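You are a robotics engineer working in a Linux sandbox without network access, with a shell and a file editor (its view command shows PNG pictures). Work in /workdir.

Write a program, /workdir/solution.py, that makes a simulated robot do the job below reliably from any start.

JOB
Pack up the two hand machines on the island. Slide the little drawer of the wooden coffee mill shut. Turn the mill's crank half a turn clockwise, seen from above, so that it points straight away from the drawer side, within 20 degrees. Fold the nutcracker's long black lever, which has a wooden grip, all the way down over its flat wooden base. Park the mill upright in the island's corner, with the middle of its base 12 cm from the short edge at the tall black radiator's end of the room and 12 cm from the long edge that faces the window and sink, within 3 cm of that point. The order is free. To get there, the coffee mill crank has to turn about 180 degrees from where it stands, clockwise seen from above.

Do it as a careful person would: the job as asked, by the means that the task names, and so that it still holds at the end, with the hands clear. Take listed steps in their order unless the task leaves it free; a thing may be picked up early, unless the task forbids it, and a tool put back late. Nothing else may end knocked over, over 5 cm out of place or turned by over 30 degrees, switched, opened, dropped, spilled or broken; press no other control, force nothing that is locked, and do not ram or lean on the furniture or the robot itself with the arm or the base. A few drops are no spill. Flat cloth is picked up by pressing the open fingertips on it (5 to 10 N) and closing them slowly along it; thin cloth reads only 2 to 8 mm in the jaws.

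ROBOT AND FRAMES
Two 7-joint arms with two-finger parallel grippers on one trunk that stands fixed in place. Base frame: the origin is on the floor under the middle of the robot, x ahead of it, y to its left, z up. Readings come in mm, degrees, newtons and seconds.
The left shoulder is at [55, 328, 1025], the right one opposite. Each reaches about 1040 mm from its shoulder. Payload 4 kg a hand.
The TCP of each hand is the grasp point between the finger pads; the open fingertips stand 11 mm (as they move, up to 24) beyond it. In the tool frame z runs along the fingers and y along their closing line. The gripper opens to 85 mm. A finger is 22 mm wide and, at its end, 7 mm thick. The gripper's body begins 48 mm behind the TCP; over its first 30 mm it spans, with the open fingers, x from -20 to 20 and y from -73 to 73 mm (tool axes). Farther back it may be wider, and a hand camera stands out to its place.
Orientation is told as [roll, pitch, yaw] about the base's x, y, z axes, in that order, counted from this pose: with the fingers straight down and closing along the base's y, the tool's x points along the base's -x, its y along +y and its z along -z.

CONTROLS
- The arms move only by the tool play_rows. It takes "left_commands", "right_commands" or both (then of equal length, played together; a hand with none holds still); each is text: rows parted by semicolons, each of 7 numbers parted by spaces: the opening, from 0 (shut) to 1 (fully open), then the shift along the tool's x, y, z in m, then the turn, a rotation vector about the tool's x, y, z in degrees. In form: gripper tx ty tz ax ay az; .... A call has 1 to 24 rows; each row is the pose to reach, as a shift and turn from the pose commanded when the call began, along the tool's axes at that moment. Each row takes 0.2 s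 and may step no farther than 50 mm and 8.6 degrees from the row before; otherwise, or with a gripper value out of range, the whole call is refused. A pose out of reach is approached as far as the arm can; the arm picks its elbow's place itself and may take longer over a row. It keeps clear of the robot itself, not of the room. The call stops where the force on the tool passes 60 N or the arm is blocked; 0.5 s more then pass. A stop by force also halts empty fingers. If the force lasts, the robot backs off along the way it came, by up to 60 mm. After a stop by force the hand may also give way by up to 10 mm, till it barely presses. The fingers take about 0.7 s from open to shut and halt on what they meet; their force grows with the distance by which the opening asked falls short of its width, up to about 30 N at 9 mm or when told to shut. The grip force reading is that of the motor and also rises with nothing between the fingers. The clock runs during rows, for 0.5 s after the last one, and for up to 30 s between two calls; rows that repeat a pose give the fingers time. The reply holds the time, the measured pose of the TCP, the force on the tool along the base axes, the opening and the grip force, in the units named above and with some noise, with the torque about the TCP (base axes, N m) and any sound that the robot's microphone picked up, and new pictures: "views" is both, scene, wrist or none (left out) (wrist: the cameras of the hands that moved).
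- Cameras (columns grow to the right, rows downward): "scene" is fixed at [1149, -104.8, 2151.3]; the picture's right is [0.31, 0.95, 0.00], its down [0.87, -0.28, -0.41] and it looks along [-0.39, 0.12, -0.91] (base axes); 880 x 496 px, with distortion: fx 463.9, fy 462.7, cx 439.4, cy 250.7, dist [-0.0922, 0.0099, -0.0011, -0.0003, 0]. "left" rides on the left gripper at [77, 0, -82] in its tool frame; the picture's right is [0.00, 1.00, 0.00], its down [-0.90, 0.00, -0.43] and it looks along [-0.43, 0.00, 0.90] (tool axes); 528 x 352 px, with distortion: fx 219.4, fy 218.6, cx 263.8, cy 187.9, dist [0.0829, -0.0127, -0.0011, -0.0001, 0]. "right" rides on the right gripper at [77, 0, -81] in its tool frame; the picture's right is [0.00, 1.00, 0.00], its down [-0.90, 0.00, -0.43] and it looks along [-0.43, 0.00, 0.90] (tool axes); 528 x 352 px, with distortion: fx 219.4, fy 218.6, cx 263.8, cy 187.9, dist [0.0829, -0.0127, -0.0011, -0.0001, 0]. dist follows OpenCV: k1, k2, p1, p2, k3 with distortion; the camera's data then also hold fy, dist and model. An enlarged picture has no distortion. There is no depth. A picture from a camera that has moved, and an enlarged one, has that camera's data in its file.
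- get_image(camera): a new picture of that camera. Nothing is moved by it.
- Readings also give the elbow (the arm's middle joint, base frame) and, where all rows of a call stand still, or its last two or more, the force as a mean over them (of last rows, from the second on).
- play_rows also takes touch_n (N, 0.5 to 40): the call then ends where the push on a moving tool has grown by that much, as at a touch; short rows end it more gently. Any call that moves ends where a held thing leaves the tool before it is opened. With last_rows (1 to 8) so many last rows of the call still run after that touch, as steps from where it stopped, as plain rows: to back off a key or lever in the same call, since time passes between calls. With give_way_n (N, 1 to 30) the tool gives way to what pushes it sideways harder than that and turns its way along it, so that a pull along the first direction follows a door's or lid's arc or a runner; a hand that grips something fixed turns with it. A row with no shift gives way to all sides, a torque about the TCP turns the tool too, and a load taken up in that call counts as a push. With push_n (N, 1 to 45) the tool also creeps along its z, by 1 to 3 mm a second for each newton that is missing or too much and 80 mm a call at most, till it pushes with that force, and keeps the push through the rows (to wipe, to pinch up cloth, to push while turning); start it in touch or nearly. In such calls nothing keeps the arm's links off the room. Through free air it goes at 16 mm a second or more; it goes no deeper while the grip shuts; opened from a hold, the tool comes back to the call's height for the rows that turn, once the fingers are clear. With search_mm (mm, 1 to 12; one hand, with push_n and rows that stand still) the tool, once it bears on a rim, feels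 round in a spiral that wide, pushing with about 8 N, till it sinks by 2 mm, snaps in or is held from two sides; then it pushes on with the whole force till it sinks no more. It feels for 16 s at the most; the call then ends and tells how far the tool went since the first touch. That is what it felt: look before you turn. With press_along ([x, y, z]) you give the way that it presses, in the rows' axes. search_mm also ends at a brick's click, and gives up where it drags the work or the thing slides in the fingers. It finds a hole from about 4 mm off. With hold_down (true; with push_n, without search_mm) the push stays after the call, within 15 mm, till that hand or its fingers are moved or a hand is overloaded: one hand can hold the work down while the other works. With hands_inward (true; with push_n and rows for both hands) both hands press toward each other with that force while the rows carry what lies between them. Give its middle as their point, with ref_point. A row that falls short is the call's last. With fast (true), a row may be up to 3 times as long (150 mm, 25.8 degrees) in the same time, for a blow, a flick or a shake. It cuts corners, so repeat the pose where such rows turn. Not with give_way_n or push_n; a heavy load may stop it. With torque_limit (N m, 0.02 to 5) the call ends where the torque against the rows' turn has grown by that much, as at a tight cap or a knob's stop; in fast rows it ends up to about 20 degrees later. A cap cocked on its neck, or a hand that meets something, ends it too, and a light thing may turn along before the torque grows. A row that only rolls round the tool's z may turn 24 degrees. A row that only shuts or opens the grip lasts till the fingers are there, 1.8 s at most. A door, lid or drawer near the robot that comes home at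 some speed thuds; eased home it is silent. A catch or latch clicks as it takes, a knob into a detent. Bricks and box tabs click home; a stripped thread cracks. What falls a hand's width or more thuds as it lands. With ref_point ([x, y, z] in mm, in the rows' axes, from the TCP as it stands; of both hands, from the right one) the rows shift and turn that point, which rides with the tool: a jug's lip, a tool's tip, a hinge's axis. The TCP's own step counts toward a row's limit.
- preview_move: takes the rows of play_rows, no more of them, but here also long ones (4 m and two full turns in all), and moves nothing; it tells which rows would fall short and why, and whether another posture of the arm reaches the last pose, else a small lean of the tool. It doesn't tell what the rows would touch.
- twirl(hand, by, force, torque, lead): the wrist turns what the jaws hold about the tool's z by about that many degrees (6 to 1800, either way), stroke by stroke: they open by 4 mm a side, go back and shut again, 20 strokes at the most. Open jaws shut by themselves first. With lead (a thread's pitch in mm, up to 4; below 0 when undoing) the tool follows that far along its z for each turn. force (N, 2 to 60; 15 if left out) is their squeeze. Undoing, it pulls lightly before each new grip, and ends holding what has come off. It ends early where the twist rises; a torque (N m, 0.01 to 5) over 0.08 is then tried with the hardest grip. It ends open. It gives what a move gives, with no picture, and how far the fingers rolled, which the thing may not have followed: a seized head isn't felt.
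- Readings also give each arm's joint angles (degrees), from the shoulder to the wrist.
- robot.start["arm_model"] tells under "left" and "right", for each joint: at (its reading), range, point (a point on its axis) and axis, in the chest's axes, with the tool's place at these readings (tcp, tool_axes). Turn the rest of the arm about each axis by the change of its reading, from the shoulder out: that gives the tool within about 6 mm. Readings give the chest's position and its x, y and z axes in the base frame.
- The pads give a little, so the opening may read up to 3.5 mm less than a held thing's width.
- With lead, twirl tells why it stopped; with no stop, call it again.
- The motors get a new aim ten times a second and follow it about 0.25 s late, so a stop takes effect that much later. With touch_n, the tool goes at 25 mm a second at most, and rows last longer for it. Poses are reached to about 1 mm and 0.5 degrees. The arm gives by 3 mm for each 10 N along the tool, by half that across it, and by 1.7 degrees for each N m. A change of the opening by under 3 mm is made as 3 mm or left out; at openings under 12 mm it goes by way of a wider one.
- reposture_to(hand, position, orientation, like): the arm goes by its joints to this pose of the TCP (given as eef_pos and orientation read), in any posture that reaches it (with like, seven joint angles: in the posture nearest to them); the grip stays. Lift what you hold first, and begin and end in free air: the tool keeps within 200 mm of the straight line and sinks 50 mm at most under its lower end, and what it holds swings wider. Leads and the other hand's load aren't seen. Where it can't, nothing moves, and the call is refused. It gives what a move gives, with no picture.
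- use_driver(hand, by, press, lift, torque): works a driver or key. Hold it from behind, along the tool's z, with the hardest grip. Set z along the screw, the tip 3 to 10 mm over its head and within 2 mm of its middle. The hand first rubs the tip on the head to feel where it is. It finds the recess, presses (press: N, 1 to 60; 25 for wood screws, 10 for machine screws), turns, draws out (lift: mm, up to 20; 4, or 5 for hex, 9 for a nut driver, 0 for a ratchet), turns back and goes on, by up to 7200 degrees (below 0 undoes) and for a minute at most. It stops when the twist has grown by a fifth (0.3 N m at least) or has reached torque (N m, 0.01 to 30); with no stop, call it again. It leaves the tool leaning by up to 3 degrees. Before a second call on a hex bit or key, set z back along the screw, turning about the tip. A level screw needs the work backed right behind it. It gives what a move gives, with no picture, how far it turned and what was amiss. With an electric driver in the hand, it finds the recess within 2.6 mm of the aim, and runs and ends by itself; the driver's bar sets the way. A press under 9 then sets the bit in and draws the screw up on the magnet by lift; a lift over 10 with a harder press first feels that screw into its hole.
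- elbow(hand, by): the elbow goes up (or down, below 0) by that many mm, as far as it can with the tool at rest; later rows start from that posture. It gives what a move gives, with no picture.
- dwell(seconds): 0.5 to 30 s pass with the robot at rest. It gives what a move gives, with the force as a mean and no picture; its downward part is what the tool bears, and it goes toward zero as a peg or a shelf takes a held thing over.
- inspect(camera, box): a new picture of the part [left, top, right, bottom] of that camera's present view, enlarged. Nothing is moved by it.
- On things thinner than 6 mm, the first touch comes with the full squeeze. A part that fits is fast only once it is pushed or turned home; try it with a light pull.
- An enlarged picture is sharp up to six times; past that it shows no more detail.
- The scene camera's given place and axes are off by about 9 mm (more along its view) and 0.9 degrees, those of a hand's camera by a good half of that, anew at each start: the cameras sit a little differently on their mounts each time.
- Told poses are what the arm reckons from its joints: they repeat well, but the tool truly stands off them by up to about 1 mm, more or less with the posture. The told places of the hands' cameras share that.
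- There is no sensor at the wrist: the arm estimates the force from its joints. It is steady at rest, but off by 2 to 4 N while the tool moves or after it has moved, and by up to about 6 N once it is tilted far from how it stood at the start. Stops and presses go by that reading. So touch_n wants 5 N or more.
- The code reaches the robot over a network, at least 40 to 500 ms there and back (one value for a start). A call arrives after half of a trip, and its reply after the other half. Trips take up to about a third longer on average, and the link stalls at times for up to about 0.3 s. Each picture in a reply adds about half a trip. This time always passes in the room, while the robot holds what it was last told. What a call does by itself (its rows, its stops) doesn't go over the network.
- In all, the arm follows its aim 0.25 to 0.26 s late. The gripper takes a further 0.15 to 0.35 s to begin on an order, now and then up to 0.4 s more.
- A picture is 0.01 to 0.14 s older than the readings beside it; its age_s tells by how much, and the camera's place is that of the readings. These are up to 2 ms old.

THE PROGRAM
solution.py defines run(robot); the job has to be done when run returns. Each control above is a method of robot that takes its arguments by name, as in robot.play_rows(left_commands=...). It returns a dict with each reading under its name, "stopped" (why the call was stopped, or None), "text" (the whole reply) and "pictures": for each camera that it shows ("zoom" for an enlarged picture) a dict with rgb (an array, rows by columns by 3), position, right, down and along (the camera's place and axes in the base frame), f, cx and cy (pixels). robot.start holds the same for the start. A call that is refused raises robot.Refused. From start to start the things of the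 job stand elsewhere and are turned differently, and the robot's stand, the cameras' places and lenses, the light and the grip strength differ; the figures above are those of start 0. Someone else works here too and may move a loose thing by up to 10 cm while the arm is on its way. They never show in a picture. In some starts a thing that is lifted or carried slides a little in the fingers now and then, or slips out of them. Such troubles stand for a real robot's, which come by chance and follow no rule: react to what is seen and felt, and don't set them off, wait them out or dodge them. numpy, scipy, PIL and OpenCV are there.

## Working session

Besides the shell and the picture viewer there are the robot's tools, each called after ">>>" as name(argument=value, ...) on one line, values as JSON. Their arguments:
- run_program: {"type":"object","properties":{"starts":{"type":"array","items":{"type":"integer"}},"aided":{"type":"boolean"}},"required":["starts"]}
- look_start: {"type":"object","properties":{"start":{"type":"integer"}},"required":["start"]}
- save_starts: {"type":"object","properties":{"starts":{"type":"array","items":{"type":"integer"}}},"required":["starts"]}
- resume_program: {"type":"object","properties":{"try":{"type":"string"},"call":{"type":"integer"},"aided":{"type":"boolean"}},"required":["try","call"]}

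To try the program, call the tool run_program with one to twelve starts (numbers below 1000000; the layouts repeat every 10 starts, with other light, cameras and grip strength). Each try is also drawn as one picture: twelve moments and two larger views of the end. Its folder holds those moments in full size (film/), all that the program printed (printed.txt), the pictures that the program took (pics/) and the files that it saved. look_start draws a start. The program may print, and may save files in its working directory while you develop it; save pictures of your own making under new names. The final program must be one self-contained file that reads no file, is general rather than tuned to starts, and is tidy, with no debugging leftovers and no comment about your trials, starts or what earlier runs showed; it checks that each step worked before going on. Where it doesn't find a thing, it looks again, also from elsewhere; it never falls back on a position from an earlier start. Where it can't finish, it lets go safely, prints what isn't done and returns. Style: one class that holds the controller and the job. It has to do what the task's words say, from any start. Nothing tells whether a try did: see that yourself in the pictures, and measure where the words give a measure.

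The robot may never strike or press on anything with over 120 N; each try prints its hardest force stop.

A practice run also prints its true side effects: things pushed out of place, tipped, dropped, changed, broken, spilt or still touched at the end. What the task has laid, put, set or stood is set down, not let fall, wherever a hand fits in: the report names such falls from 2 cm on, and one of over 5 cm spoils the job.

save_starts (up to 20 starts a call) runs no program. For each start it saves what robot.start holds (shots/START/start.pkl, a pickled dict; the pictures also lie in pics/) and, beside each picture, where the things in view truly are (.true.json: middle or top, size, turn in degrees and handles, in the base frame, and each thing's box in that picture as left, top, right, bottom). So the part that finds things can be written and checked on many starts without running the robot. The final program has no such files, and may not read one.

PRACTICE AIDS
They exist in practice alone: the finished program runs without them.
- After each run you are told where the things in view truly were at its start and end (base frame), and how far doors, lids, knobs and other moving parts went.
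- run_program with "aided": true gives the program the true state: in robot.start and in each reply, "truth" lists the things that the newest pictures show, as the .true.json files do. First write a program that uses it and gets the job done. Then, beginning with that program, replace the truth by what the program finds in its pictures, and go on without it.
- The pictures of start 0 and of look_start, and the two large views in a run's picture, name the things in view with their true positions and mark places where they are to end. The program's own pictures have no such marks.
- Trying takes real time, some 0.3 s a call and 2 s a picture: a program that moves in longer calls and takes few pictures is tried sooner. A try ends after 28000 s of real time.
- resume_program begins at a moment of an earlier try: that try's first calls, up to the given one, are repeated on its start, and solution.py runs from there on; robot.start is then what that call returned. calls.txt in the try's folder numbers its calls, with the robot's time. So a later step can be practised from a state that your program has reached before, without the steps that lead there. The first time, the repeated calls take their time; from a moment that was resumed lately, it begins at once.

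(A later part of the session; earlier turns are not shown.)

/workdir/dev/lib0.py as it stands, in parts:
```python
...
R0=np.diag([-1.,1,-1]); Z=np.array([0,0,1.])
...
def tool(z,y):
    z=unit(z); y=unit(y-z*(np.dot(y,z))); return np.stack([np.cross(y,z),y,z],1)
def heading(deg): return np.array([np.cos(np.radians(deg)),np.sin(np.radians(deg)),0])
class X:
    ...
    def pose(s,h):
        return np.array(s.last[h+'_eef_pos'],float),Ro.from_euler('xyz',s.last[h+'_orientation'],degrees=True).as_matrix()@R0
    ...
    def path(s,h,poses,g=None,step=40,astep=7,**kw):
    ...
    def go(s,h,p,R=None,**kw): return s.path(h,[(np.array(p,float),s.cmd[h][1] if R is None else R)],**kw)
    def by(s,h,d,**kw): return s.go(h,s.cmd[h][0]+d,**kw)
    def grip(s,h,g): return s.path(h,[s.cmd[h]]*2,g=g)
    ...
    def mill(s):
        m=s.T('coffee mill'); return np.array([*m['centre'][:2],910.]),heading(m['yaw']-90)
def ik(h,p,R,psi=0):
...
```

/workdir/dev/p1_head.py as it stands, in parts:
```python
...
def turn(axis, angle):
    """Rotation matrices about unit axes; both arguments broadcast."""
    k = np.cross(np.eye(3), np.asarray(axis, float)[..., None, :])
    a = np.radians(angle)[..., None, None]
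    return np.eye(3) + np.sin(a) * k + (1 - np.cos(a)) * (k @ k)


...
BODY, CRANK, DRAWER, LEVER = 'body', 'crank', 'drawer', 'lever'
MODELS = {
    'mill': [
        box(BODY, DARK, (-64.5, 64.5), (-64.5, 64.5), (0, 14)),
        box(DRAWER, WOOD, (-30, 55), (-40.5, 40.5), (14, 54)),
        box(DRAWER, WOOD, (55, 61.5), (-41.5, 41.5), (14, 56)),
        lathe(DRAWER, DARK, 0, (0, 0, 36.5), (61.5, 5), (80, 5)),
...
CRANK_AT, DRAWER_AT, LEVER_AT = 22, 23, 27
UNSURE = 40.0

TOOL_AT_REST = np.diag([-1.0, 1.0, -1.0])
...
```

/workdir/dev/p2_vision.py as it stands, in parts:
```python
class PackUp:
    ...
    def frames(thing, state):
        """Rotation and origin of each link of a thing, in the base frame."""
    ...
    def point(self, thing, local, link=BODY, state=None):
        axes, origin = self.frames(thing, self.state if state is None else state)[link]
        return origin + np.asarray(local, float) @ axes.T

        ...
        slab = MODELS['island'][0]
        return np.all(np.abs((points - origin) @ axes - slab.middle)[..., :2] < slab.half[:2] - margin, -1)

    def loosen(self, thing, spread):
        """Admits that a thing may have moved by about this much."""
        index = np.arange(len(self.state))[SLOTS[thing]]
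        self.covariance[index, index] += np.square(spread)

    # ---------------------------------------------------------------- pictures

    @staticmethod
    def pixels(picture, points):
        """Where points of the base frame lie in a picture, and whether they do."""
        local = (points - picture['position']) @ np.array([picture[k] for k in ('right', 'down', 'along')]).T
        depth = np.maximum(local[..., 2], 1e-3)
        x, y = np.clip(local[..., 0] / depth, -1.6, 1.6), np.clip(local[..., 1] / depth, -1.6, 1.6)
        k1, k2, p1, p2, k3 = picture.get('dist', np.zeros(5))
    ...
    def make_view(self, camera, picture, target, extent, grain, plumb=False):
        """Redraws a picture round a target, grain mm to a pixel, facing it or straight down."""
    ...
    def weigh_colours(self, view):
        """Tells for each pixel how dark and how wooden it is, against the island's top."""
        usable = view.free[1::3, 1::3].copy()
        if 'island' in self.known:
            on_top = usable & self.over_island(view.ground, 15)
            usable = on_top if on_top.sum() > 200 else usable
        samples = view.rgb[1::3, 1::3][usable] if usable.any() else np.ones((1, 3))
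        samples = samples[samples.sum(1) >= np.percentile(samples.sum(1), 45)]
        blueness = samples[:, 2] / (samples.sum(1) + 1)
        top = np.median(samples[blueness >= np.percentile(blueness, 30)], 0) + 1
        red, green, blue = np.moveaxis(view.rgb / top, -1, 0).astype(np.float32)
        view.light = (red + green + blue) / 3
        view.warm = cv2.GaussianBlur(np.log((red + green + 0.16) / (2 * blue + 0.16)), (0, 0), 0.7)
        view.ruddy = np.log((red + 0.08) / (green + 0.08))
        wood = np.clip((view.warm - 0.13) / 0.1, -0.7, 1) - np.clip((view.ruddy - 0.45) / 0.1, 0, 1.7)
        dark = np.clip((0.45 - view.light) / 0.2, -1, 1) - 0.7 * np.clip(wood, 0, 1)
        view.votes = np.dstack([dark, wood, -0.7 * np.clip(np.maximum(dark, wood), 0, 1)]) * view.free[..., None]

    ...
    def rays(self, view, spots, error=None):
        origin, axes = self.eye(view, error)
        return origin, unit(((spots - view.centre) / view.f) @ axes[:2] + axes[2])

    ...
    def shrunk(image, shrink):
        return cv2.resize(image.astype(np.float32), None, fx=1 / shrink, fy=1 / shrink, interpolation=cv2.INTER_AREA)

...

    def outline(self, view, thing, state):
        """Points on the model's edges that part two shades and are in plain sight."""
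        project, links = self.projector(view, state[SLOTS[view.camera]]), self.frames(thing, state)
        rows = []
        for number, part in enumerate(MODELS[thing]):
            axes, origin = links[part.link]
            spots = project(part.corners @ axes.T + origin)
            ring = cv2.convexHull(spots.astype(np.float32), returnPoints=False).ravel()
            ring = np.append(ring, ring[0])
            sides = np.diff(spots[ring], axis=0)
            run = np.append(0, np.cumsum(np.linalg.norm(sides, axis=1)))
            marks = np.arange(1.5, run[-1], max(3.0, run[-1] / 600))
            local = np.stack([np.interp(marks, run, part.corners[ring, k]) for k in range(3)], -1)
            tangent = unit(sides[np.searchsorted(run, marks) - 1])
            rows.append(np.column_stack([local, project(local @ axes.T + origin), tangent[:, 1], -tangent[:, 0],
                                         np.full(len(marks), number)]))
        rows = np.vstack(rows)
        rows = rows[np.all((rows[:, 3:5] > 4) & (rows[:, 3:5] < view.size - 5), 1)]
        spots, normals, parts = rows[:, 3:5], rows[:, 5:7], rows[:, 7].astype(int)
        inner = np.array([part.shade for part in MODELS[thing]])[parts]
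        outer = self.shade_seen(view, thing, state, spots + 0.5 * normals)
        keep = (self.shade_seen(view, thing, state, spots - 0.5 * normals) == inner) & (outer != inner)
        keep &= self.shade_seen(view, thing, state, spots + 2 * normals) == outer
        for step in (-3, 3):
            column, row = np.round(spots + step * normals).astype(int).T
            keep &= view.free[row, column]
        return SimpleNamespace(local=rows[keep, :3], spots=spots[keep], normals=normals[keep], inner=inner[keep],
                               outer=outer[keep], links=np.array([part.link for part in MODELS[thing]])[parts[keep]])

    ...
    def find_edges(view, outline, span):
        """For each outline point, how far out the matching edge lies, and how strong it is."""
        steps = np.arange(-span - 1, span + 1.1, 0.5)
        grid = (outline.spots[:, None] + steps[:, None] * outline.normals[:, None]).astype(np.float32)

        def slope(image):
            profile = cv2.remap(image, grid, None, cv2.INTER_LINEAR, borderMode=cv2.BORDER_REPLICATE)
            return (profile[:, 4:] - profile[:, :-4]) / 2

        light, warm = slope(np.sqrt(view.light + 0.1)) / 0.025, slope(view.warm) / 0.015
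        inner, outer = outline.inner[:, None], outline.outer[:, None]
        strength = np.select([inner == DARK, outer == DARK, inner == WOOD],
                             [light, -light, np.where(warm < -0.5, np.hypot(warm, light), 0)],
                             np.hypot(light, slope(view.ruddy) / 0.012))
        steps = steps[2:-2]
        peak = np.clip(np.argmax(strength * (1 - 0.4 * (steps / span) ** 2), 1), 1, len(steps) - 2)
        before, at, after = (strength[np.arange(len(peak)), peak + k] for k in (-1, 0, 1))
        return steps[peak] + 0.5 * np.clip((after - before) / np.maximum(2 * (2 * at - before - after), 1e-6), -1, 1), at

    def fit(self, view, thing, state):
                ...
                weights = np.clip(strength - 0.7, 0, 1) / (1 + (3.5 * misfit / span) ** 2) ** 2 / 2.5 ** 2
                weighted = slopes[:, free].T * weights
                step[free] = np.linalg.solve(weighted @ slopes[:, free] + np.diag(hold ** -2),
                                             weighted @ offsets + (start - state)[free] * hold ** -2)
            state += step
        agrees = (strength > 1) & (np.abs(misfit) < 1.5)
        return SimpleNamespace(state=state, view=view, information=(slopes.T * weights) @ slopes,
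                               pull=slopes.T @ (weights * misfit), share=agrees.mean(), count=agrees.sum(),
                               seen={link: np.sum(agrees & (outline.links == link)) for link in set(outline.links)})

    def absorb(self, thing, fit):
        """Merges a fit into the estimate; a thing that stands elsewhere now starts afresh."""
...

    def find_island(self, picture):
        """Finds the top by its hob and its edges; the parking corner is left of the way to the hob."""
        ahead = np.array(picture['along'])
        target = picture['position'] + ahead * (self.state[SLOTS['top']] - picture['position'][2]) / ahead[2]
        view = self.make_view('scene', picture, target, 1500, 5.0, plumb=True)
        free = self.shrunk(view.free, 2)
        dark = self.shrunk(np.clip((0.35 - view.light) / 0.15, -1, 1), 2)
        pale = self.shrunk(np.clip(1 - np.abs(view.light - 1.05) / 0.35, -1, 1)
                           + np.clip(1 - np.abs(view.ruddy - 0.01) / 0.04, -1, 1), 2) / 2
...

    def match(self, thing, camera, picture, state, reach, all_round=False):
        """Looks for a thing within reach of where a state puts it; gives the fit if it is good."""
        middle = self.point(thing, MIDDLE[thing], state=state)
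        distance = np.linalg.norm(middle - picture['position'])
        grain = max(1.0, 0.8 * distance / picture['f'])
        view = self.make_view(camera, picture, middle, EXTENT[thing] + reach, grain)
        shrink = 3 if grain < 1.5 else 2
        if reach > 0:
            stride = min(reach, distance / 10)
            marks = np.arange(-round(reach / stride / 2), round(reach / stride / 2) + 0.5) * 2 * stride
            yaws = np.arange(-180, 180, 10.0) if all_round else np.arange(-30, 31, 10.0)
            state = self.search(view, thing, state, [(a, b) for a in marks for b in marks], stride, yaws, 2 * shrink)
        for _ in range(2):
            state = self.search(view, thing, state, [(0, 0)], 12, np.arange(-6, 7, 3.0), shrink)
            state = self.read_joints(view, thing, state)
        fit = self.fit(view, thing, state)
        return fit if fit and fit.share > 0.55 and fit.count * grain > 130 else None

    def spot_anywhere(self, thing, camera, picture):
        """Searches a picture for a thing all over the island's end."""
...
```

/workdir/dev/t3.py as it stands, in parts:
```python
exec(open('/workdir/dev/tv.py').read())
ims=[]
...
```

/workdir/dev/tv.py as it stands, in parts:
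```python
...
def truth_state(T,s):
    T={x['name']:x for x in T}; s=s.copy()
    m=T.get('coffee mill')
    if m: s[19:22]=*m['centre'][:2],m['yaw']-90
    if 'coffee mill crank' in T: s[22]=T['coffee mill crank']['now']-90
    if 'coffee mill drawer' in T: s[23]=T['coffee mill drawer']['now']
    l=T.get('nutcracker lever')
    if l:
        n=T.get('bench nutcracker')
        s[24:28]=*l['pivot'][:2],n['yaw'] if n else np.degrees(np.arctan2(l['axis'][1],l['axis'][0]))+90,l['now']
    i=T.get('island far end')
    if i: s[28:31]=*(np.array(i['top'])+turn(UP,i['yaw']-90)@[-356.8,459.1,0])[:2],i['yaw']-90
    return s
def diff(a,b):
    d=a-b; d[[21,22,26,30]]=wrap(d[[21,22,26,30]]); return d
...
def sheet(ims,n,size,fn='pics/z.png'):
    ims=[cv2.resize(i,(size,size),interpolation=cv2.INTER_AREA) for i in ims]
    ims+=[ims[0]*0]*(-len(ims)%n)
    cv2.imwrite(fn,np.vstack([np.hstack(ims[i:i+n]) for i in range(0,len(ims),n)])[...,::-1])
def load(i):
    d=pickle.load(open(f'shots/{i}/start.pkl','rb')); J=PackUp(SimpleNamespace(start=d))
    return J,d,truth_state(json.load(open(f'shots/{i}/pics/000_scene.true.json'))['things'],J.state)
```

View /workdir/pics/z.png

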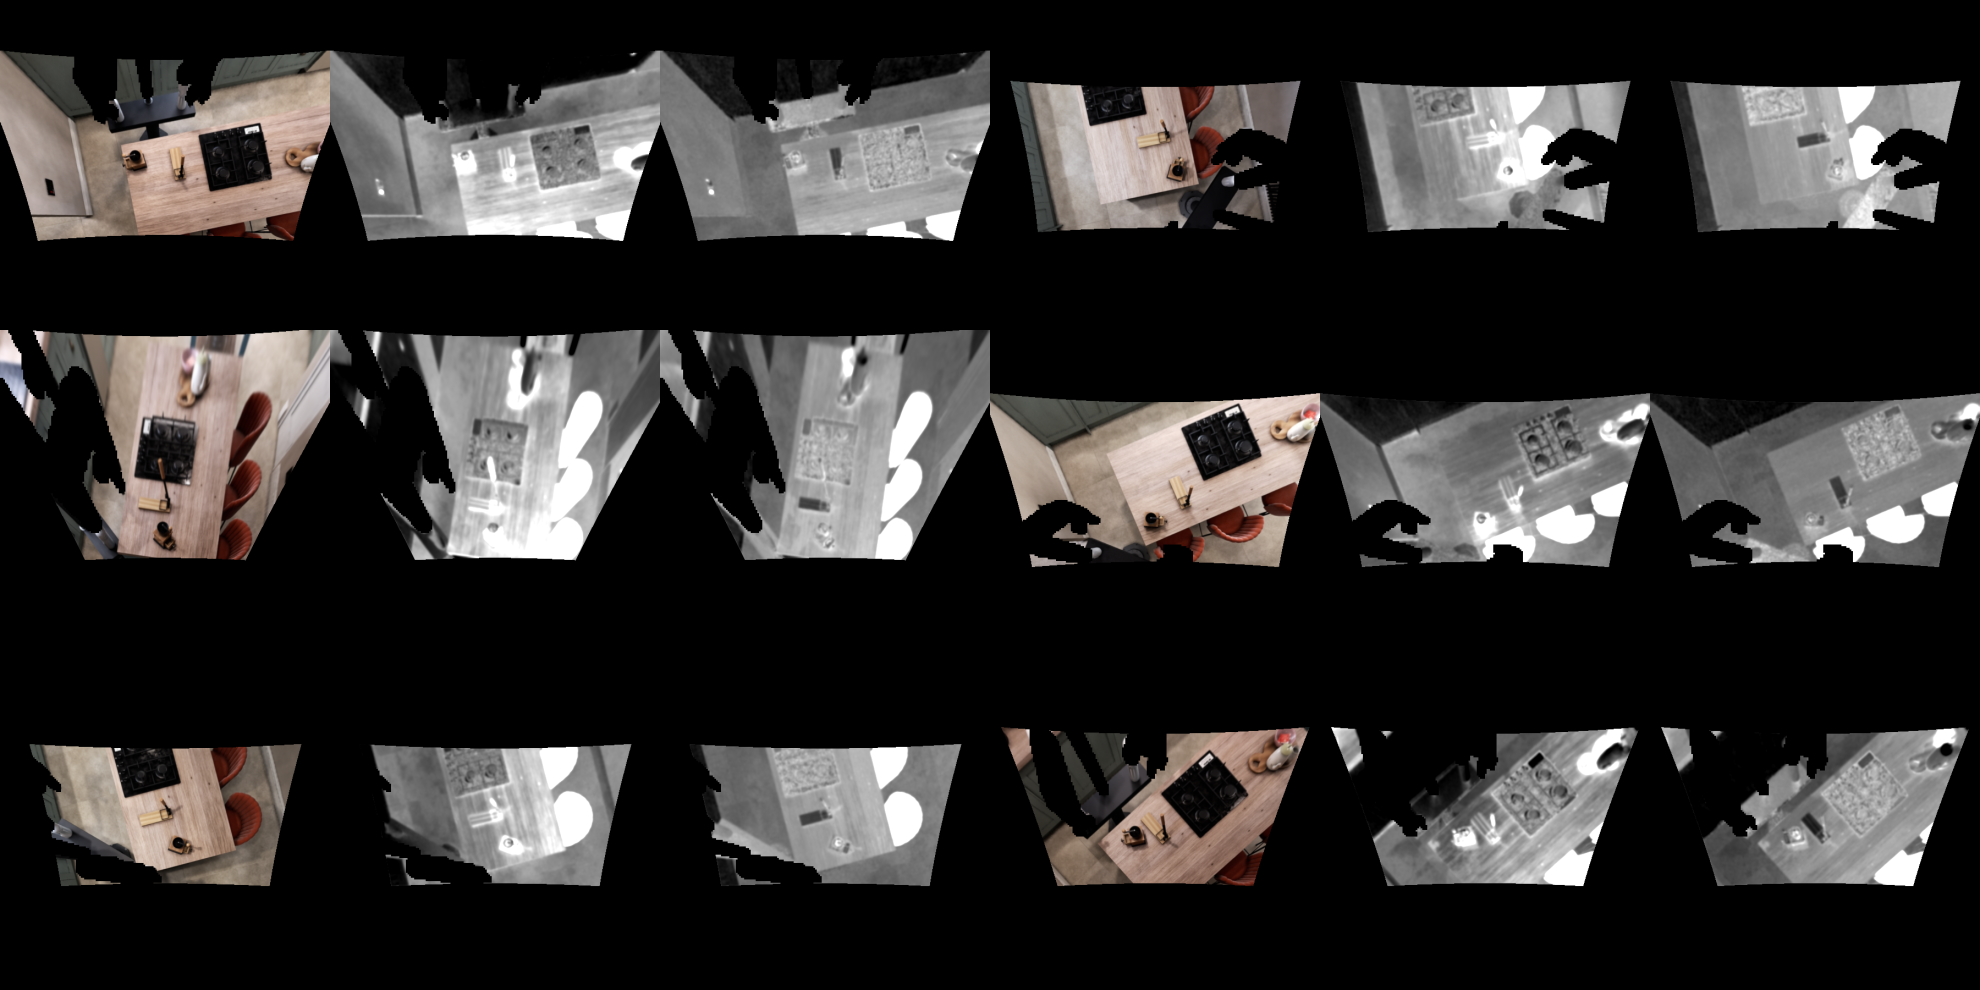

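```bash
cd /workdir; python - <<'E'
s=open('dev/p2_vision.py').read()
a=s.index("    def find_island("); b=s.index("    def match(")
s=s[:a]+'''    def island_guesses(self, view):
        """Likely places of the island, best first: a pinkish top with a black hob in it."""
        free = cv2.erode(self.shrunk(view.free, 2), np.ones((5, 5))) > 0.99

        def rim(image, faint):
            dy, dx = np.gradient(cv2.GaussianBlur(self.shrunk(image, 2), (0, 0), 2.0))
            scale = free / (np.hypot(dx, dy) + faint)
            return -np.gradient(dx * scale, axis=1) - np.gradient(dy * scale, axis=0)

        pink = np.where((view.pink > 0.15) | (view.light < 0.15), -0.05, view.pink)
        dark = np.clip((0.4 - view.light) / 0.2, 0, 1)
        votes = np.dstack([rim(pink, 0.003), rim(dark, 0.05), self.shrunk(dark - 0.5, 2) * free])
        votes = np.pad(votes.astype(np.float32), ((60, 60), (60, 60), (0, 0)))
        centre = np.array([700.0, -460.0, 0.0])
        grid = np.stack(np.meshgrid(np.arange(-110, 111), np.arange(-110, 111)), -1) * 10.0 @ view.axes[:2]
        guesses = []
        for yaw in np.arange(0, 360, 3.0):
            local = grid @ turn(UP, yaw) + centre
            beyond_top, beyond_hob = (np.max(np.abs(local - p.middle)[..., :2] - p.half[:2], -1) for p in MODELS['island'])
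            top = np.clip(0.5 - beyond_top / 20, 0, 1) * np.clip((1650 - local[..., 0]) / 400, 0, 1)
            hob = np.clip(0.5 - beyond_hob / 20, 0, 1)
            shape = np.dstack([top, hob, 0.03 * (2 * hob - top)]).astype(np.float32)
            _, score, _, peak = cv2.minMaxLoc(cv2.matchTemplate(votes, shape, cv2.TM_CCORR))
            eye, ray = self.rays(view, (np.array(peak) + 50) * 2 + 0.5, self.state[SLOTS['scene']])
            corner = eye + ray * (self.state[SLOTS['top']] - eye[2]) / ray[2] - turn(UP, yaw) @ centre
            guesses.append((score, corner[0], corner[1], yaw))
        return [guess[1:] for guess in sorted(guesses, reverse=True) if np.hypot(*guess[1:3]) < 1600]

    def find_island(self, picture):
        """Finds the top by its hob and its edges; the parking corner is left of the way to the hob."""
        ahead = np.array(picture['along'])
        target = picture['position'] + ahead * (self.state[SLOTS['top']] - picture['position'][2]) / ahead[2]
        view = self.make_view('scene', picture, target, 1500, 5.0, plumb=True)
        for guess in self.island_guesses(view)[:12]:
            state = self.state.copy()
            state[SLOTS['island']] = guess
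            rough = self.fit(view, 'island', state)
            fit = rough and self.match_island('scene', picture, rough.state, 2.5)
            if fit and fit.count > 250:
                self.absorb('island', fit)
                return True
        return False

    def match_island(self, camera, picture, state, grain):
        middle = self.point('island', MIDDLE['island'], state=state)
        fit = self.fit(self.make_view(camera, picture, middle, EXTENT['island'], grain, plumb=True), 'island', state)
        return fit if fit and fit.share > 0.65 else None

'''+s[b:]
s=s.replace('''        view.ruddy = np.log((red + 0.08) / (green + 0.08))
        wood = np.clip((view.warm - 0.13) / 0.1, -0.7, 1) - np.clip((view.ruddy - 0.45) / 0.1, 0, 1.7)
''','''        ruddy = cv2.GaussianBlur(np.log((red + 0.08) / (green + 0.08)), (0, 0), 0.7)
        view.pink = ruddy - 0.6 * view.warm
        wood = np.clip((view.warm - 0.13) / 0.1, -0.7, 1) - np.clip((ruddy - 0.45) / 0.1, 0, 1.7)
''').replace("np.hypot(light, slope(view.ruddy) / 0.012))","np.hypot(light, slope(view.pink) / 0.005))")
open('dev/p2_vision.py','w').write(s)
E
cat > dev/t1.py <<'E'
exec(open('/workdir/dev/tv.py').read())
cv2.setNumThreads(1)
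for i in map(int,sys.argv[1:]):
    J,d,T=load(i); p=d['pictures']['scene']; t=time.time()
    fits=[]; f0=J.fit
    def f(*a):
        r=f0(*a); fits.append((a,r)); return r
    J.fit=f
    ok=J.find_island(p); t1=time.time()-t; r=fits[-1][1]; s=f'{i} {int(ok)} n{len(fits)} {diff(J.state,T)[28:].round().astype(int)} {r and (round(r.share,2),int(r.count))}'
    for th in ('mill','nutcracker'):
        t=time.time(); r=J.spot_anywhere(th,'scene',p)
        if r: J.absorb(th,r)
        q=fits[-1][1]
        s+=f' | {int(bool(r))} {diff(J.state,T)[SLOTS[th]].round().astype(int)} {q and (round(q.share,2),int(q.count))}'
    print(s.replace('np.float64','').replace('(','').replace(')','').replace('  ',' '),flush=True)
E
export OMP_NUM_THREADS=1 OPENBLAS_NUM_THREADS=1; time (python dev/t1.py $(seq 0 29) > /tmp/a.txt & python dev/t1.py $(seq 30 59) > /tmp/b.txt; wait); cat /tmp/a.txt /tmp/b.txt
```

```text
0 1 n2 [ -1 -10  1] 0.97, 581 | 1 [-5 -9 0 -2 -1] 0.86, 163 | 1 [-5 -5 1 0] 0.92, 219
1 1 n2 [-1 -3 0] 0.97, 569 | 1 [-3 -4 0 1 0] 0.9, 181 | 1 [ 1 -6 0 0] 0.93, 212
2 1 n2 [ 5 -4 0] 0.94, 473 | 1 [ 6 -4 0 1 -4] 0.93, 248 | 1 [ 7 -5 0 0] 0.93, 289
3 1 n2 [11 8 -1] 0.95, 532 | 1 [7 2 0 1 1] 0.77, 190 | 1 [11 -1 -1 0] 0.95, 255
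4 1 n2 [-1 -6 0] 0.99, 468 | 1 [-2 -6 0 1 1] 0.87, 222 | 1 [-2 -5 0 0] 0.97, 303
5 1 n2 [-3 1 -1] 0.94, 543 | 1 [-3 -1 0 6 0] 0.87, 170 | 1 [ 1 -3 0 0] 0.96, 221
6 1 n2 [-2 10 0] 0.98, 527 | 1 [ 1 7 0 -1 1] 0.94, 196 | 1 [1 8 0 0] 0.91, 224
7 1 n2 [-6 4 0] 0.93, 499 | 1 [-5 2 0 -1 -4] 0.84, 225 | 1 [-4 0 0 0] 0.96, 279
8 1 n2 [2 3 0] 0.96, 435 | 1 [ 4 1 0 -1 0] 0.9, 234 | 1 [4 2 0 0] 0.92, 237
9 1 n2 [ 7 12 0] 0.87, 410 | 1 [ 6 12 0 0 1] 0.84, 176 | 1 [ 9 13 0 0] 0.95, 245
10 1 n2 [ 2 -5 0] 0.96, 517 | 1 [ 2 -4 0 1 0] 0.92, 217 | 1 [ 2 -2 0 0] 0.91, 235
11 1 n2 [-10 -4  1] 0.97, 502 | 1 [-11 -3  1  1  1] 0.85, 218 | 1 [-14  0  1  0] 0.91, 287
12 1 n2 [0 2 0] 0.93, 481 | 1 [ 0 1 0 1 -3] 0.84, 231 | 1 [2 0 0 0] 0.92, 293
13 1 n2 [-12 -7  0] 0.76, 416 | 1 [-5 -4 0 -1 0] 0.75, 204 | 1 [-7 -6 0 0] 0.82, 273
14 1 n2 [10 0 0] 0.93, 528 | 1 [ 8 1 0 0 -2] 0.9, 219 | 1 [8 1 0 0] 0.94, 234
15 1 n2 [12 -9 0] 0.93, 557 | 1 [ 11 -10  0 153  0] 0.75, 152 | 0 [-779 -140 -180  0] 0.16, 36
16 1 n2 [-5 -1 0] 0.98, 558 | 1 [-4 -2 -1 0 1] 0.83, 207 | 1 [-4 -2 0 0] 0.95, 265
17 1 n2 [-8 9 0] 0.98, 561 | 1 [-6 5 0 0 1] 0.9, 179 | 1 [ -5  4  0 -11] 0.82, 152
18 1 n2 [4 5 0] 0.96, 609 | 1 [-2 9 -1 79 1] 0.82, 181 | 0 [-795 322 -45  0] 0.13, 32
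19 1 n2 [-7 -7 0] 0.98, 481 | 1 [-8 -8 0 0 1] 0.91, 196 | 1 [-8 -9 0 0] 0.97, 246
20 1 n2 [4 3 0] 0.94, 543 | 1 [ 2 4 0 0 -2] 0.87, 188 | 1 [1 6 1 0] 0.93, 223
21 1 n2 [-7 2 0] 0.95, 580 | 1 [-7 1 0 0 1] 0.94, 190 | 1 [-4 -1 0 0] 0.95, 221
22 1 n2 [ 4 -2 1] 0.93, 459 | 1 [ 2 4 1 1 -3] 0.88, 262 | 1 [-5 7 1 0] 0.93, 299
23 1 n2 [ 1 -10  0] 0.95, 566 | 1 [ 1 -9 1 -1 -1] 0.79, 133 | 0 [-703 505 -135  0] 0.18, 38
24 1 n2 [8 1 0] 0.93, 524 | 1 [ 6 2 0 0 -1] 0.92, 230 | 1 [6 3 1 0] 0.94, 239
25 1 n2 [6 5 0] 0.97, 557 | 1 [ 5 4 0 1 -2] 0.78, 133 | 0 [-779 -140 -180  0] 0.2, 43
26 1 n2 [ 5 -7 0] 0.9, 482 | 1 [ -2 -10 -1  0  0] 0.93, 174 | 1 [ 0 -12  0  0] 0.93, 209
27 1 n2 [16 -2 0] 0.94, 467 | 1 [16 -2 0 -1 4] 0.83, 232 | 1 [15 -3 0 0] 0.95, 302
28 1 n2 [7 1 0] 0.97, 529 | 1 [8 1 0 0 0] 0.8, 168 | 1 [8 2 0 0] 0.94, 219
29 1 n2 [-9 -1 0] 0.96, 382 | 1 [-10 -3  0  1 -2] 0.87, 233 | 0 [-840 -73 -90  0] 0.17, 48
30 1 n2 [-6 -8 0] 0.96, 478 | 1 [-5 -9 0 0 1] 0.86, 247 | 1 [ -4 -10  0  0] 0.92, 268
31 1 n2 [-2 2 -1] 0.95, 505 | 1 [-2 0 -1 0 0] 0.95, 231 | 1 [ 2 -4 0 0] 0.94, 248
32 1 n2 [-12 -5  0] 0.92, 474 | 1 [-12 -6  0  1 -3] 0.8, 218 | 1 [-13 -5  0  0] 0.95, 295
33 1 n2 [ -2 -11  0] 0.99, 460 | 1 [-1 -7 1 0 1] 0.86, 205 | 1 [-3 -6 1 -1] 0.93, 274
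34 1 n2 [-8 8 0] 0.95, 463 | 1 [-6 8 -1 0 2] 0.82, 221 | 1 [-5 8 0 0] 0.96, 313
35 1 n2 [-4 -8 1] 0.96, 574 | 1 [-7 -7 0 -1 -1] 0.84, 144 | 0 [-779 -140 -180  0] 0.23, 44
36 1 n2 [-7 4 0] 0.99, 426 | 1 [-3 5 0 0 0] 0.84, 173 | 0 [-840  38 -90  0] 0.18, 43
37 1 n2 [-8 4 -1] 0.94, 574 | 1 [-4 -1 -1 -1 0] 0.86, 221 | 1 [-2 -4 -1 0] 0.95, 232
38 1 n2 [10 13 0] 0.94, 435 | 1 [ 4 14 -1 0 0] 0.82, 194 | 1 [ 2 13 0 0] 0.95, 242
39 1 n2 [-6 1 0] 0.98, 499 | 1 [-4 2 0 1 -2] 0.88, 231 | 1 [-4 2 0 0] 0.97, 286
40 1 n2 [ 5 -2 1] 0.96, 578 | 1 [ 1 0 0 -1 -1] 0.9, 163 | 1 [0 4 1 0] 0.9, 184
41 1 n2 [ 2 -7 0] 0.97, 560 | 1 [ 0 -6 0 0 1] 0.89, 186 | 1 [-2 -4 1 1] 0.95, 243
42 1 n2 [2 0 0] 0.91, 454 | 1 [ 4 1 0 0 -3] 0.72, 200 | 1 [2 3 0 0] 0.91, 299
43 1 n2 [-4 -8 0] 0.81, 426 | 1 [4 0 0 0 0] 0.83, 229 | 1 [3 0 0 0] 0.88, 298
44 1 n2 [-3 2 1] 0.95, 486 | 1 [-7 5 1 1 -1] 0.87, 234 | 1 [-8 7 1 1] 0.96, 296
45 1 n2 [9 3 0] 0.92, 497 | 1 [ 8 1 0 0 -1] 0.84, 186 | 1 [11 1 0 0] 0.96, 259
46 1 n2 [ 3 2 -1] 0.96, 532 | 1 [-4 -1 -1 0 1] 0.89, 162 | 1 [-5 -4 -1 0] 0.96, 206
47 1 n2 [ 399 -344  90] 0.99, 450 | 1 [ 7 -4 0 0 2] 0.9, 256 | 1 [ 5 -4 1 0] 0.92, 309
48 1 n2 [-9 4 0] 0.96, 395 | 1 [-7 1 0 0 0] 0.87, 223 | 1 [-7 3 1 0] 0.92, 224
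49 1 n2 [-2 -5 0] 0.97, 504 | 1 [ 1 -4  0 164  0] 0.84, 172 | 0 [-840 -73 -90  0] 0.19, 33
50 1 n2 [7 6 0] 0.99, 438 | 1 [ 6 7 0 0 -3] 0.9, 276 | 1 [7 9 0 0] 0.93, 309
51 1 n2 [-10 -5  0] 0.93, 471 | 1 [-10 -4  0  0  1] 0.89, 226 | 1 [-9 -4 0 0] 0.96, 303
52 1 n2 [-9 4 0] 0.98, 418 | 1 [-7 5 0 0 1] 0.89, 247 | 1 [-7 4 0 0] 0.92, 258
53 1 n2 [ 9 -3 -1] 0.98, 426 | 1 [ 7 -7 0 0 1] 0.91, 239 | 1 [ 9 -10  0  0] 0.92, 275
54 1 n2 [5 6 0] 0.93, 542 | 1 [ 5 5 -1 0 -1] 0.92, 197 | 1 [7 3 0 0] 0.95, 224
55 1 n2 [ 6 15 0] 0.96, 587 | 1 [ 5 13 0 1 -1] 0.82, 137 | 1 [ 9 10 0 0] 0.93, 197
56 1 n2 [-15  2  1] 0.98, 525 | 1 [-9 2 0 0 0] 0.89, 167 | 1 [-7 4 1 0] 0.91, 204
57 1 n2 [-6 14 0] 0.96, 567 | 1 [-4 11 0 0 -2] 0.81, 203 | 0 [-924 -106 -180  0] 0.23, 61
58 1 n2 [10 -3 0] 0.99, 371 | 1 [ 5 -1 -1 0 0] 0.89, 188 | 1 [ 3 -3 0 0] 0.96, 206
59 1 n2 [-1 -3 0] 0.98, 521 | 1 [ 3 -2 0 0 -2] 0.87, 173 | 1 [2 0 1 0] 0.94, 190
real	6m49.358s
user	13m16.941s
sys	0m0.835s
```

```bash
cd /workdir; grep -c island shots/47/pics/000_scene.true.json; cat > dev/t3.py <<'E'
exec(open('/workdir/dev/tv.py').read())
ims=[]
for i in (15,18,23,49,36,17,13,44):
    J,d,T=load(i); picture=p=d['pictures']['scene']; self=J; J.state=T; J.known={'island'}
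    m=(J.point('mill',MIDDLE['mill'])+J.point('nutcracker',MIDDLE['nutcracker']))/2
    v = self.make_view('scene', picture, m, 360, 2.0)
    g=lambda a:np.repeat(np.clip(a*255,0,255).astype(np.uint8)[...,None],3,2)*v.free[...,None]
    ims+=[v.rgb.astype(np.uint8)*v.free[...,None],g(v.warm*2+.5),g(v.pink*4+.5),(np.dstack([v.votes[...,1],v.votes[...,1]*.6,v.votes[...,0]]).clip(0,1)*255).astype(np.uint8)]
sheet(ims,8,245)
E
python dev/t3.py
```

```text
0
```

View /workdir/pics/z.png

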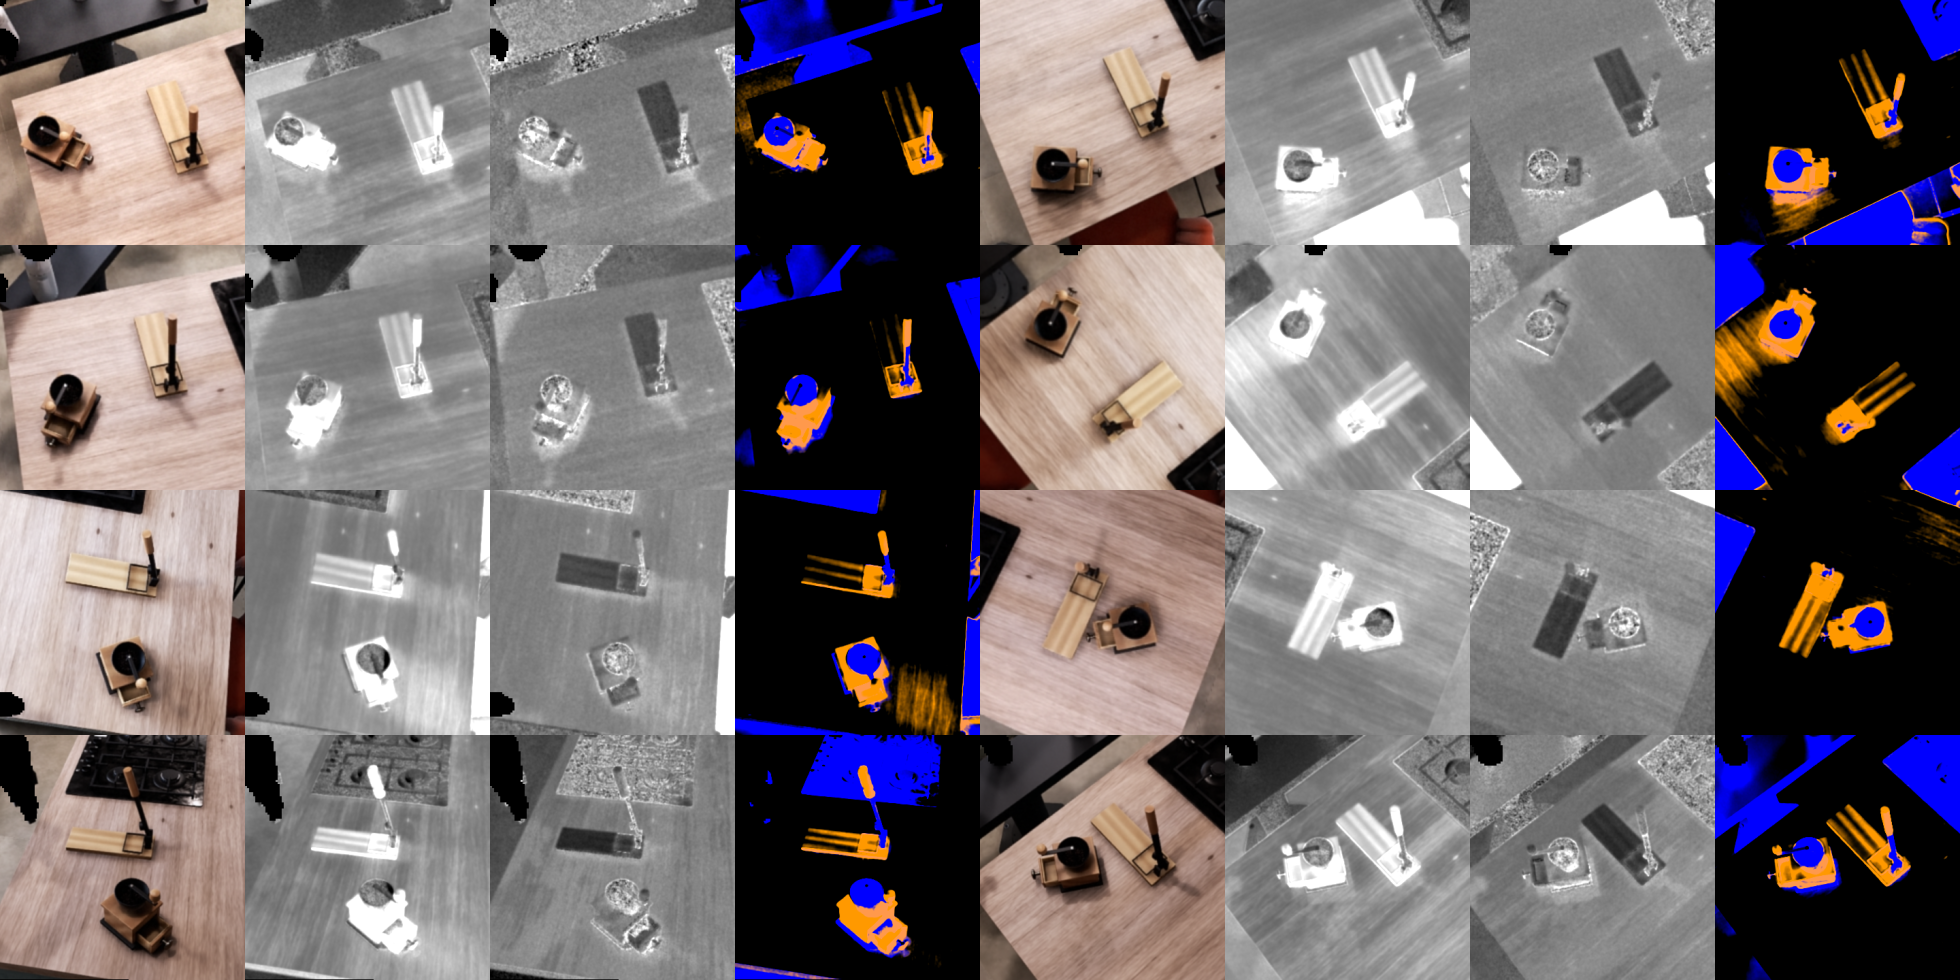

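```bash
cd /workdir; python - <<'E'
s=open('dev/p2_vision.py').read()
s=s.replace('''        wood = np.clip((view.warm - 0.13) / 0.1, -0.7, 1) - np.clip((ruddy - 0.45) / 0.1, 0, 1.7)
''','''        pale = np.minimum((-view.pink - 0.03) / 0.025, np.minimum(view.warm / 0.05, (view.light - 0.5) / 0.2))
        wood = np.clip(np.maximum((view.warm - 0.15) / 0.1, pale), -0.7, 1) - np.clip((ruddy - 0.45) / 0.1, 0, 1.7)
''')
s=s.replace('''                               seen={link: np.sum(agrees & (outline.links == link)) for link in set(outline.links)})
''','''                               agrees={link: agrees[outline.links == link] for link in self.frames(thing, state)})

    def recheck_joints(self, thing, fit):
        """Where a moving part misses its edges, finds the setting that meets most of them."""
        for link, (index, settings) in JOINTS[thing].items():
            if np.sum(fit.agrees[link] - 0.7) < -2:
                trials = np.repeat([fit.state], len(settings), 0)
                trials[:, index] = settings
                scores = []
                for trial in trials:
                    offsets, strength = self.find_edges(fit.view, self.outline(fit.view, thing, trial, link), 3)
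                    scores.append(np.sum(((strength > 1.3) & (np.abs(offsets) < 2)) - 0.6))
                other = self.fit(fit.view, thing, trials[int(np.argmax(scores))])
                if other and np.sum(other.agrees[link] - 0.6) > np.sum(fit.agrees[link] - 0.6) + 2:
                    fit = other
        return fit
''')
s=s.replace('''    def outline(self, view, thing, state):''','''    def outline(self, view, thing, state, link=None):''')
s=s.replace('''        for number, part in enumerate(MODELS[thing]):
            axes, origin = links[part.link]
            spots''','''        for number, part in enumerate(MODELS[thing]):
            if link not in (None, part.link):
                continue
            axes, origin = links[part.link]
            spots''')
s=s.replace('''        steps = np.arange(-span - 1, span + 1.1, 0.5)
''','''        if not len(outline.spots):
            return np.zeros(0), np.zeros(0)
        steps = np.arange(-span - 1, span + 1.1, 0.5)
''')
s=s.replace('''        light, warm = slope(np.sqrt(view.light + 0.1)) / 0.025, slope(view.warm) / 0.015
''','''        light, warm = slope(np.sqrt(view.light + 0.1)) / 0.025, slope(view.warm - view.pink) / 0.018
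''')
s=s.replace('''        fit = self.fit(view, thing, state)
        return fit if fit and fit.share > 0.55 and fit.count * grain > 130 else None''','''        fit = self.fit(view, thing, state)
        if fit and fit.share > 0.45:
            fit = self.recheck_joints(thing, fit)
        return fit if fit and fit.share > 0.58 and fit.count * grain > 130 else None''')
open('dev/p2_vision.py','w').write(s)
s=open('dev/p1_head.py').read()
s=s.replace("UNSURE = 40.0\n","""JOINTS = {'mill': {CRANK: (CRANK_AT, np.arange(-90, 270, 4.0)), DRAWER: (DRAWER_AT, np.arange(0, 71, 3.0))},
          'nutcracker': {LEVER: (LEVER_AT, np.arange(0, 76, 1.5))}}
UNSURE = 40.0
""")
open('dev/p1_head.py','w').write(s)
E
export OMP_NUM_THREADS=1 OPENBLAS_NUM_THREADS=1; time (python dev/t1.py 15 18 23 25 29 5 13 > /tmp/a.txt & python dev/t1.py 35 36 49 57 17 42 43 > /tmp/b.txt; wait); cat /tmp/a.txt /tmp/b.txt; python - <<'E'
exec(open('/workdir/dev/tv.py').read())
import cProfile,pstats
J,d,T=load(0); p=d['pictures']['scene']
pr=cProfile.Profile(); pr.enable(); J.find_island(p); J.spot_anywhere('mill','scene',p); pr.disable(); pstats.Stats(pr).sort_stats('cumtime').print_stats(16)
E
```

```text
15 1 n2 [12 -9 0] 0.93, 557 | 1 [ 10 -11  0  0  0] 0.88, 160 | 1 [ 10 -10  0  0] 0.95, 221
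18 1 n2 [4 5 0] 0.96, 609 | 1 [-2 9 -1 0 1] 0.87, 198 | 1 [-5 7 0 0] 0.95, 237
23 1 n2 [ 1 -10  0] 0.95, 566 | 1 [ 1 -9 1 0 -1] 0.78, 131 | 1 [ 0 -8 1 0] 0.95, 196
25 1 n2 [6 5 0] 0.97, 557 | 1 [ 5 4 0 -1 -2] 0.81, 138 | 1 [4 5 0 0] 0.92, 213
29 1 n2 [-9 -1 0] 0.96, 382 | 1 [-10 -3  0  1 -2] 0.87, 234 | 1 [-10 -4  0  0] 0.94, 282
5 1 n2 [-3 1 -1] 0.94, 543 | 1 [-3 -1 0 6 -1] 0.86, 169 | 1 [ 1 -3 0 0] 0.97, 222
13 1 n2 [-12 -7  0] 0.76, 416 | 1 [-5 -4 0 -2 0] 0.76, 208 | 1 [-7 -6 -1 0] 0.84, 279
35 1 n2 [-4 -8 1] 0.96, 574 | 1 [-7 -7 1 -1 -1] 0.82, 141 | 1 [-10 -5  1  1] 0.94, 221
36 1 n2 [-7 4 0] 0.99, 426 | 1 [-3 5 0 0 0] 0.87, 181 | 1 [-2 6 1 -1] 0.94, 227
49 1 n2 [-2 -5 0] 0.97, 504 | 1 [ 1 -4 0 -1 0] 0.9, 186 | 1 [ 0 -2 0 0] 0.92, 162
57 1 n2 [-6 14 0] 0.96, 567 | 1 [-4 11 0 0 -2] 0.81, 200 | 1 [-3 10 0 0] 0.94, 252
17 1 n2 [-8 9 0] 0.98, 561 | 1 [-6 5 0 0 1] 0.93, 185 | 1 [-5 4 0 0] 0.9, 178
42 1 n2 [2 0 0] 0.91, 454 | 1 [4 1 0 0 1] 0.72, 202 | 1 [2 3 0 0] 0.92, 306
43 1 n2 [-4 -8 0] 0.81, 426 | 1 [4 0 0 0 1] 0.85, 235 | 1 [3 0 0 0] 0.94, 317
         375784 function calls (375776 primitive calls) in 9.951 seconds

   Ordered by: cumulative time
   List reduced from 277 to 16 due to restriction <16>

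   ncalls  tottime  percall  cumtime  percall filename:lineno(function)
        1    0.001    0.001    6.067    6.067 <string>:495(find_island)
        1    0.259    0.259    5.363    5.363 <string>:467(island_guesses)
      569    4.715    0.008    4.715    0.008 {matchTemplate}
        1    0.004    0.004    3.884    3.884 <string>:535(spot_anywhere)
        4    0.038    0.009    3.046    0.761 <string>:268(search)
     2335    1.593    0.001    1.593    0.001 {method 'reduce' of 'numpy.ufunc' objects}
      360    0.505    0.001    1.333    0.004 <string>:485(<genexpr>)
      713    0.285    0.000    1.274    0.002 <string>:251(silhouette)
        1    0.000    0.000    0.766    0.766 <string>:515(match)
     2992    0.146    0.000    0.675    0.000 <string>:30(turn)
      537    0.003    0.000    0.674    0.001 {method 'any' of 'numpy.ndarray' objects}
     1464    0.049    0.000    0.669    0.000 <string>:133(frames)
        4    0.031    0.008    0.658    0.165 <string>:177(make_view)


real	1m31.463s
user	2m57.535s
sys	0m0.712s
```

```bash
cd /workdir; cat > dev/e3.py <<'E'
def run(robot):
    x=X(robot); h='right'; o,u=x.mill(); v=np.cross(Z,u); o0=o.copy(); nv0=x.T('nutcracker lever')['pivot']
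    F=lambda:np.array(x.last[h+'_wrist_force'])
    def st(): m=x.T('coffee mill'); return '%s y%d t%s'%((np.array(m['centre'][:2])-o0[:2]).astype(int),m['yaw'],m['tilt'])
    a0=np.degrees(np.arctan2(u[1],u[0]))
    def kp(a,z=200): 
        c=heading(a); return o+c*78+Z*z,tool(-Z,np.cross(c,Z)*sg)
    for sg in(1,-1):
        q=[ik(h,*kp(a0-k))[6] for k in(0,90,180)]
        if abs(q[0]-q[2])<260 and abs(q[0]+q[2]-2*q[1])<90: break
    def canon(p,R):
        x.last=x.r.reposture_to(hand=h,position=list(map(float,p)),orientation=Ro.from_matrix(R@R0).as_euler('xyz',degrees=True).tolist(),like=ik(h,np.array(p,float),R).tolist()); x.cmd[h]=x.pose(h)
    canon([374,-335,1230],kp(a0)[1])
    x.go(h,[420,-200,1200],g=0.6); x.go(h,*kp(a0,250)); o,u=x.mill(); a0=np.degrees(np.arctan2(u[1],u[0])); x.go(h,*kp(a0,250))
    x.go(h,*kp(a0,204),touch_n=8); f0=F(); x.grip(h,0); fs=[]
    for k in range(0,180,45): x.path(h,[kp(a0-j,204) for j in range(k+5,k+46,5)]); fs.append(round(float((F()-f0)@heading(a0-k-45+90)),1))
    x.grip(h,.6); x.by(h,Z*50); print('crank',fs,x.T('coffee mill crank')['now'],st())
    o,u=x.mill(); c=heading(a0-180); R=x.cmd[h][1]
    x.go(h,o+Z*250,g=38/85); x.go(h,o+Z*168,touch_n=8); f0=F(); x.grip(h,0); x.by(h,Z*18); w=F()-f0; x.by(h,[0,-30,0]); x.by(h,[0,30,0]);z=x.T('coffee mill')['foot_top_z']; g=x.last[h+'_finger_gap'];  x.by(h,-Z*18,step=3); x.grip(h,38/85); x.go(h,o+Z*250)
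    print('lift',w,z,g,st(),x.last['right_finger_force'])
    o,u=x.mill(); v=np.cross(Z,u)
    R=tool(-Z*np.cos(.3)-u*np.sin(.3),-v)
    if R[:,0]@u<0: R=tool(R[:,2],v)
    x.go(h,[430,-150,1200],g=0); canon([400,-150,1200],R)
    x.go(h,o+u*170+Z*200); o,u=x.mill(); x.go(h,o+u*170+Z*45); fs=[]
    for k in (160,140,120,106,103,100):
        x.go(h,o+u*k+Z*45,step=3,touch_n=15); fs.append((round(float(F()@u),1),x.T('coffee mill drawer')['now']))
    print('drawer',fs,st())
    x.go(h,o+u*130+Z*60); x.go(h,o+u*140+Z*250); x.go(h,[374,-335,1230])
    h='left'; l=x.T('nutcracker lever'); pv=np.array(l['pivot']); ax=np.array(l['axis'],float); d=np.cross(Z,ax)
    def lp(a,t,off=0):
        R=tool(-d*np.sin(np.radians(t))-Z*np.cos(np.radians(t)),-ax); a=np.radians(a); return pv+(d*np.cos(a)+Z*np.sin(a))*235-R[:,2]*off,R
    canon([374,335,1230],lp(0,60)[1]); fs=[]
    for a,b,t in ((75,40,65),(40,0,60)):
        x.go(h,*lp(a,t,80),g=.6); l=x.T('nutcracker lever'); pv=np.array(l['pivot']); ax=np.array(l['axis'],float); d=np.cross(Z,ax); x.go(h,*lp(a,t,80)); x.go(h,*lp(a,t),touch_n=8); f0=F(); x.grip(h,0)
        for m,n in ((a,(a+b)//2),((a+b)//2,b)):
            x.path(h,[lp(k,t-a+k) for k in np.linspace(m,n,6)[1:]]); fs.append(round(float((F()-f0)@(Z*np.cos(np.radians(n))-d*np.sin(np.radians(n)))),1))
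        x.grip(h,.6); x.go(h,*lp(b,t-a+b,80)); fs.append(('at',x.T('nutcracker lever')['now']))
    print('lever',fs,np.array(x.T('nutcracker lever')['pivot'])-nv0)
E
cat dev/lib0.py dev/e3.py > solution.py
```

```text
(no output)
```

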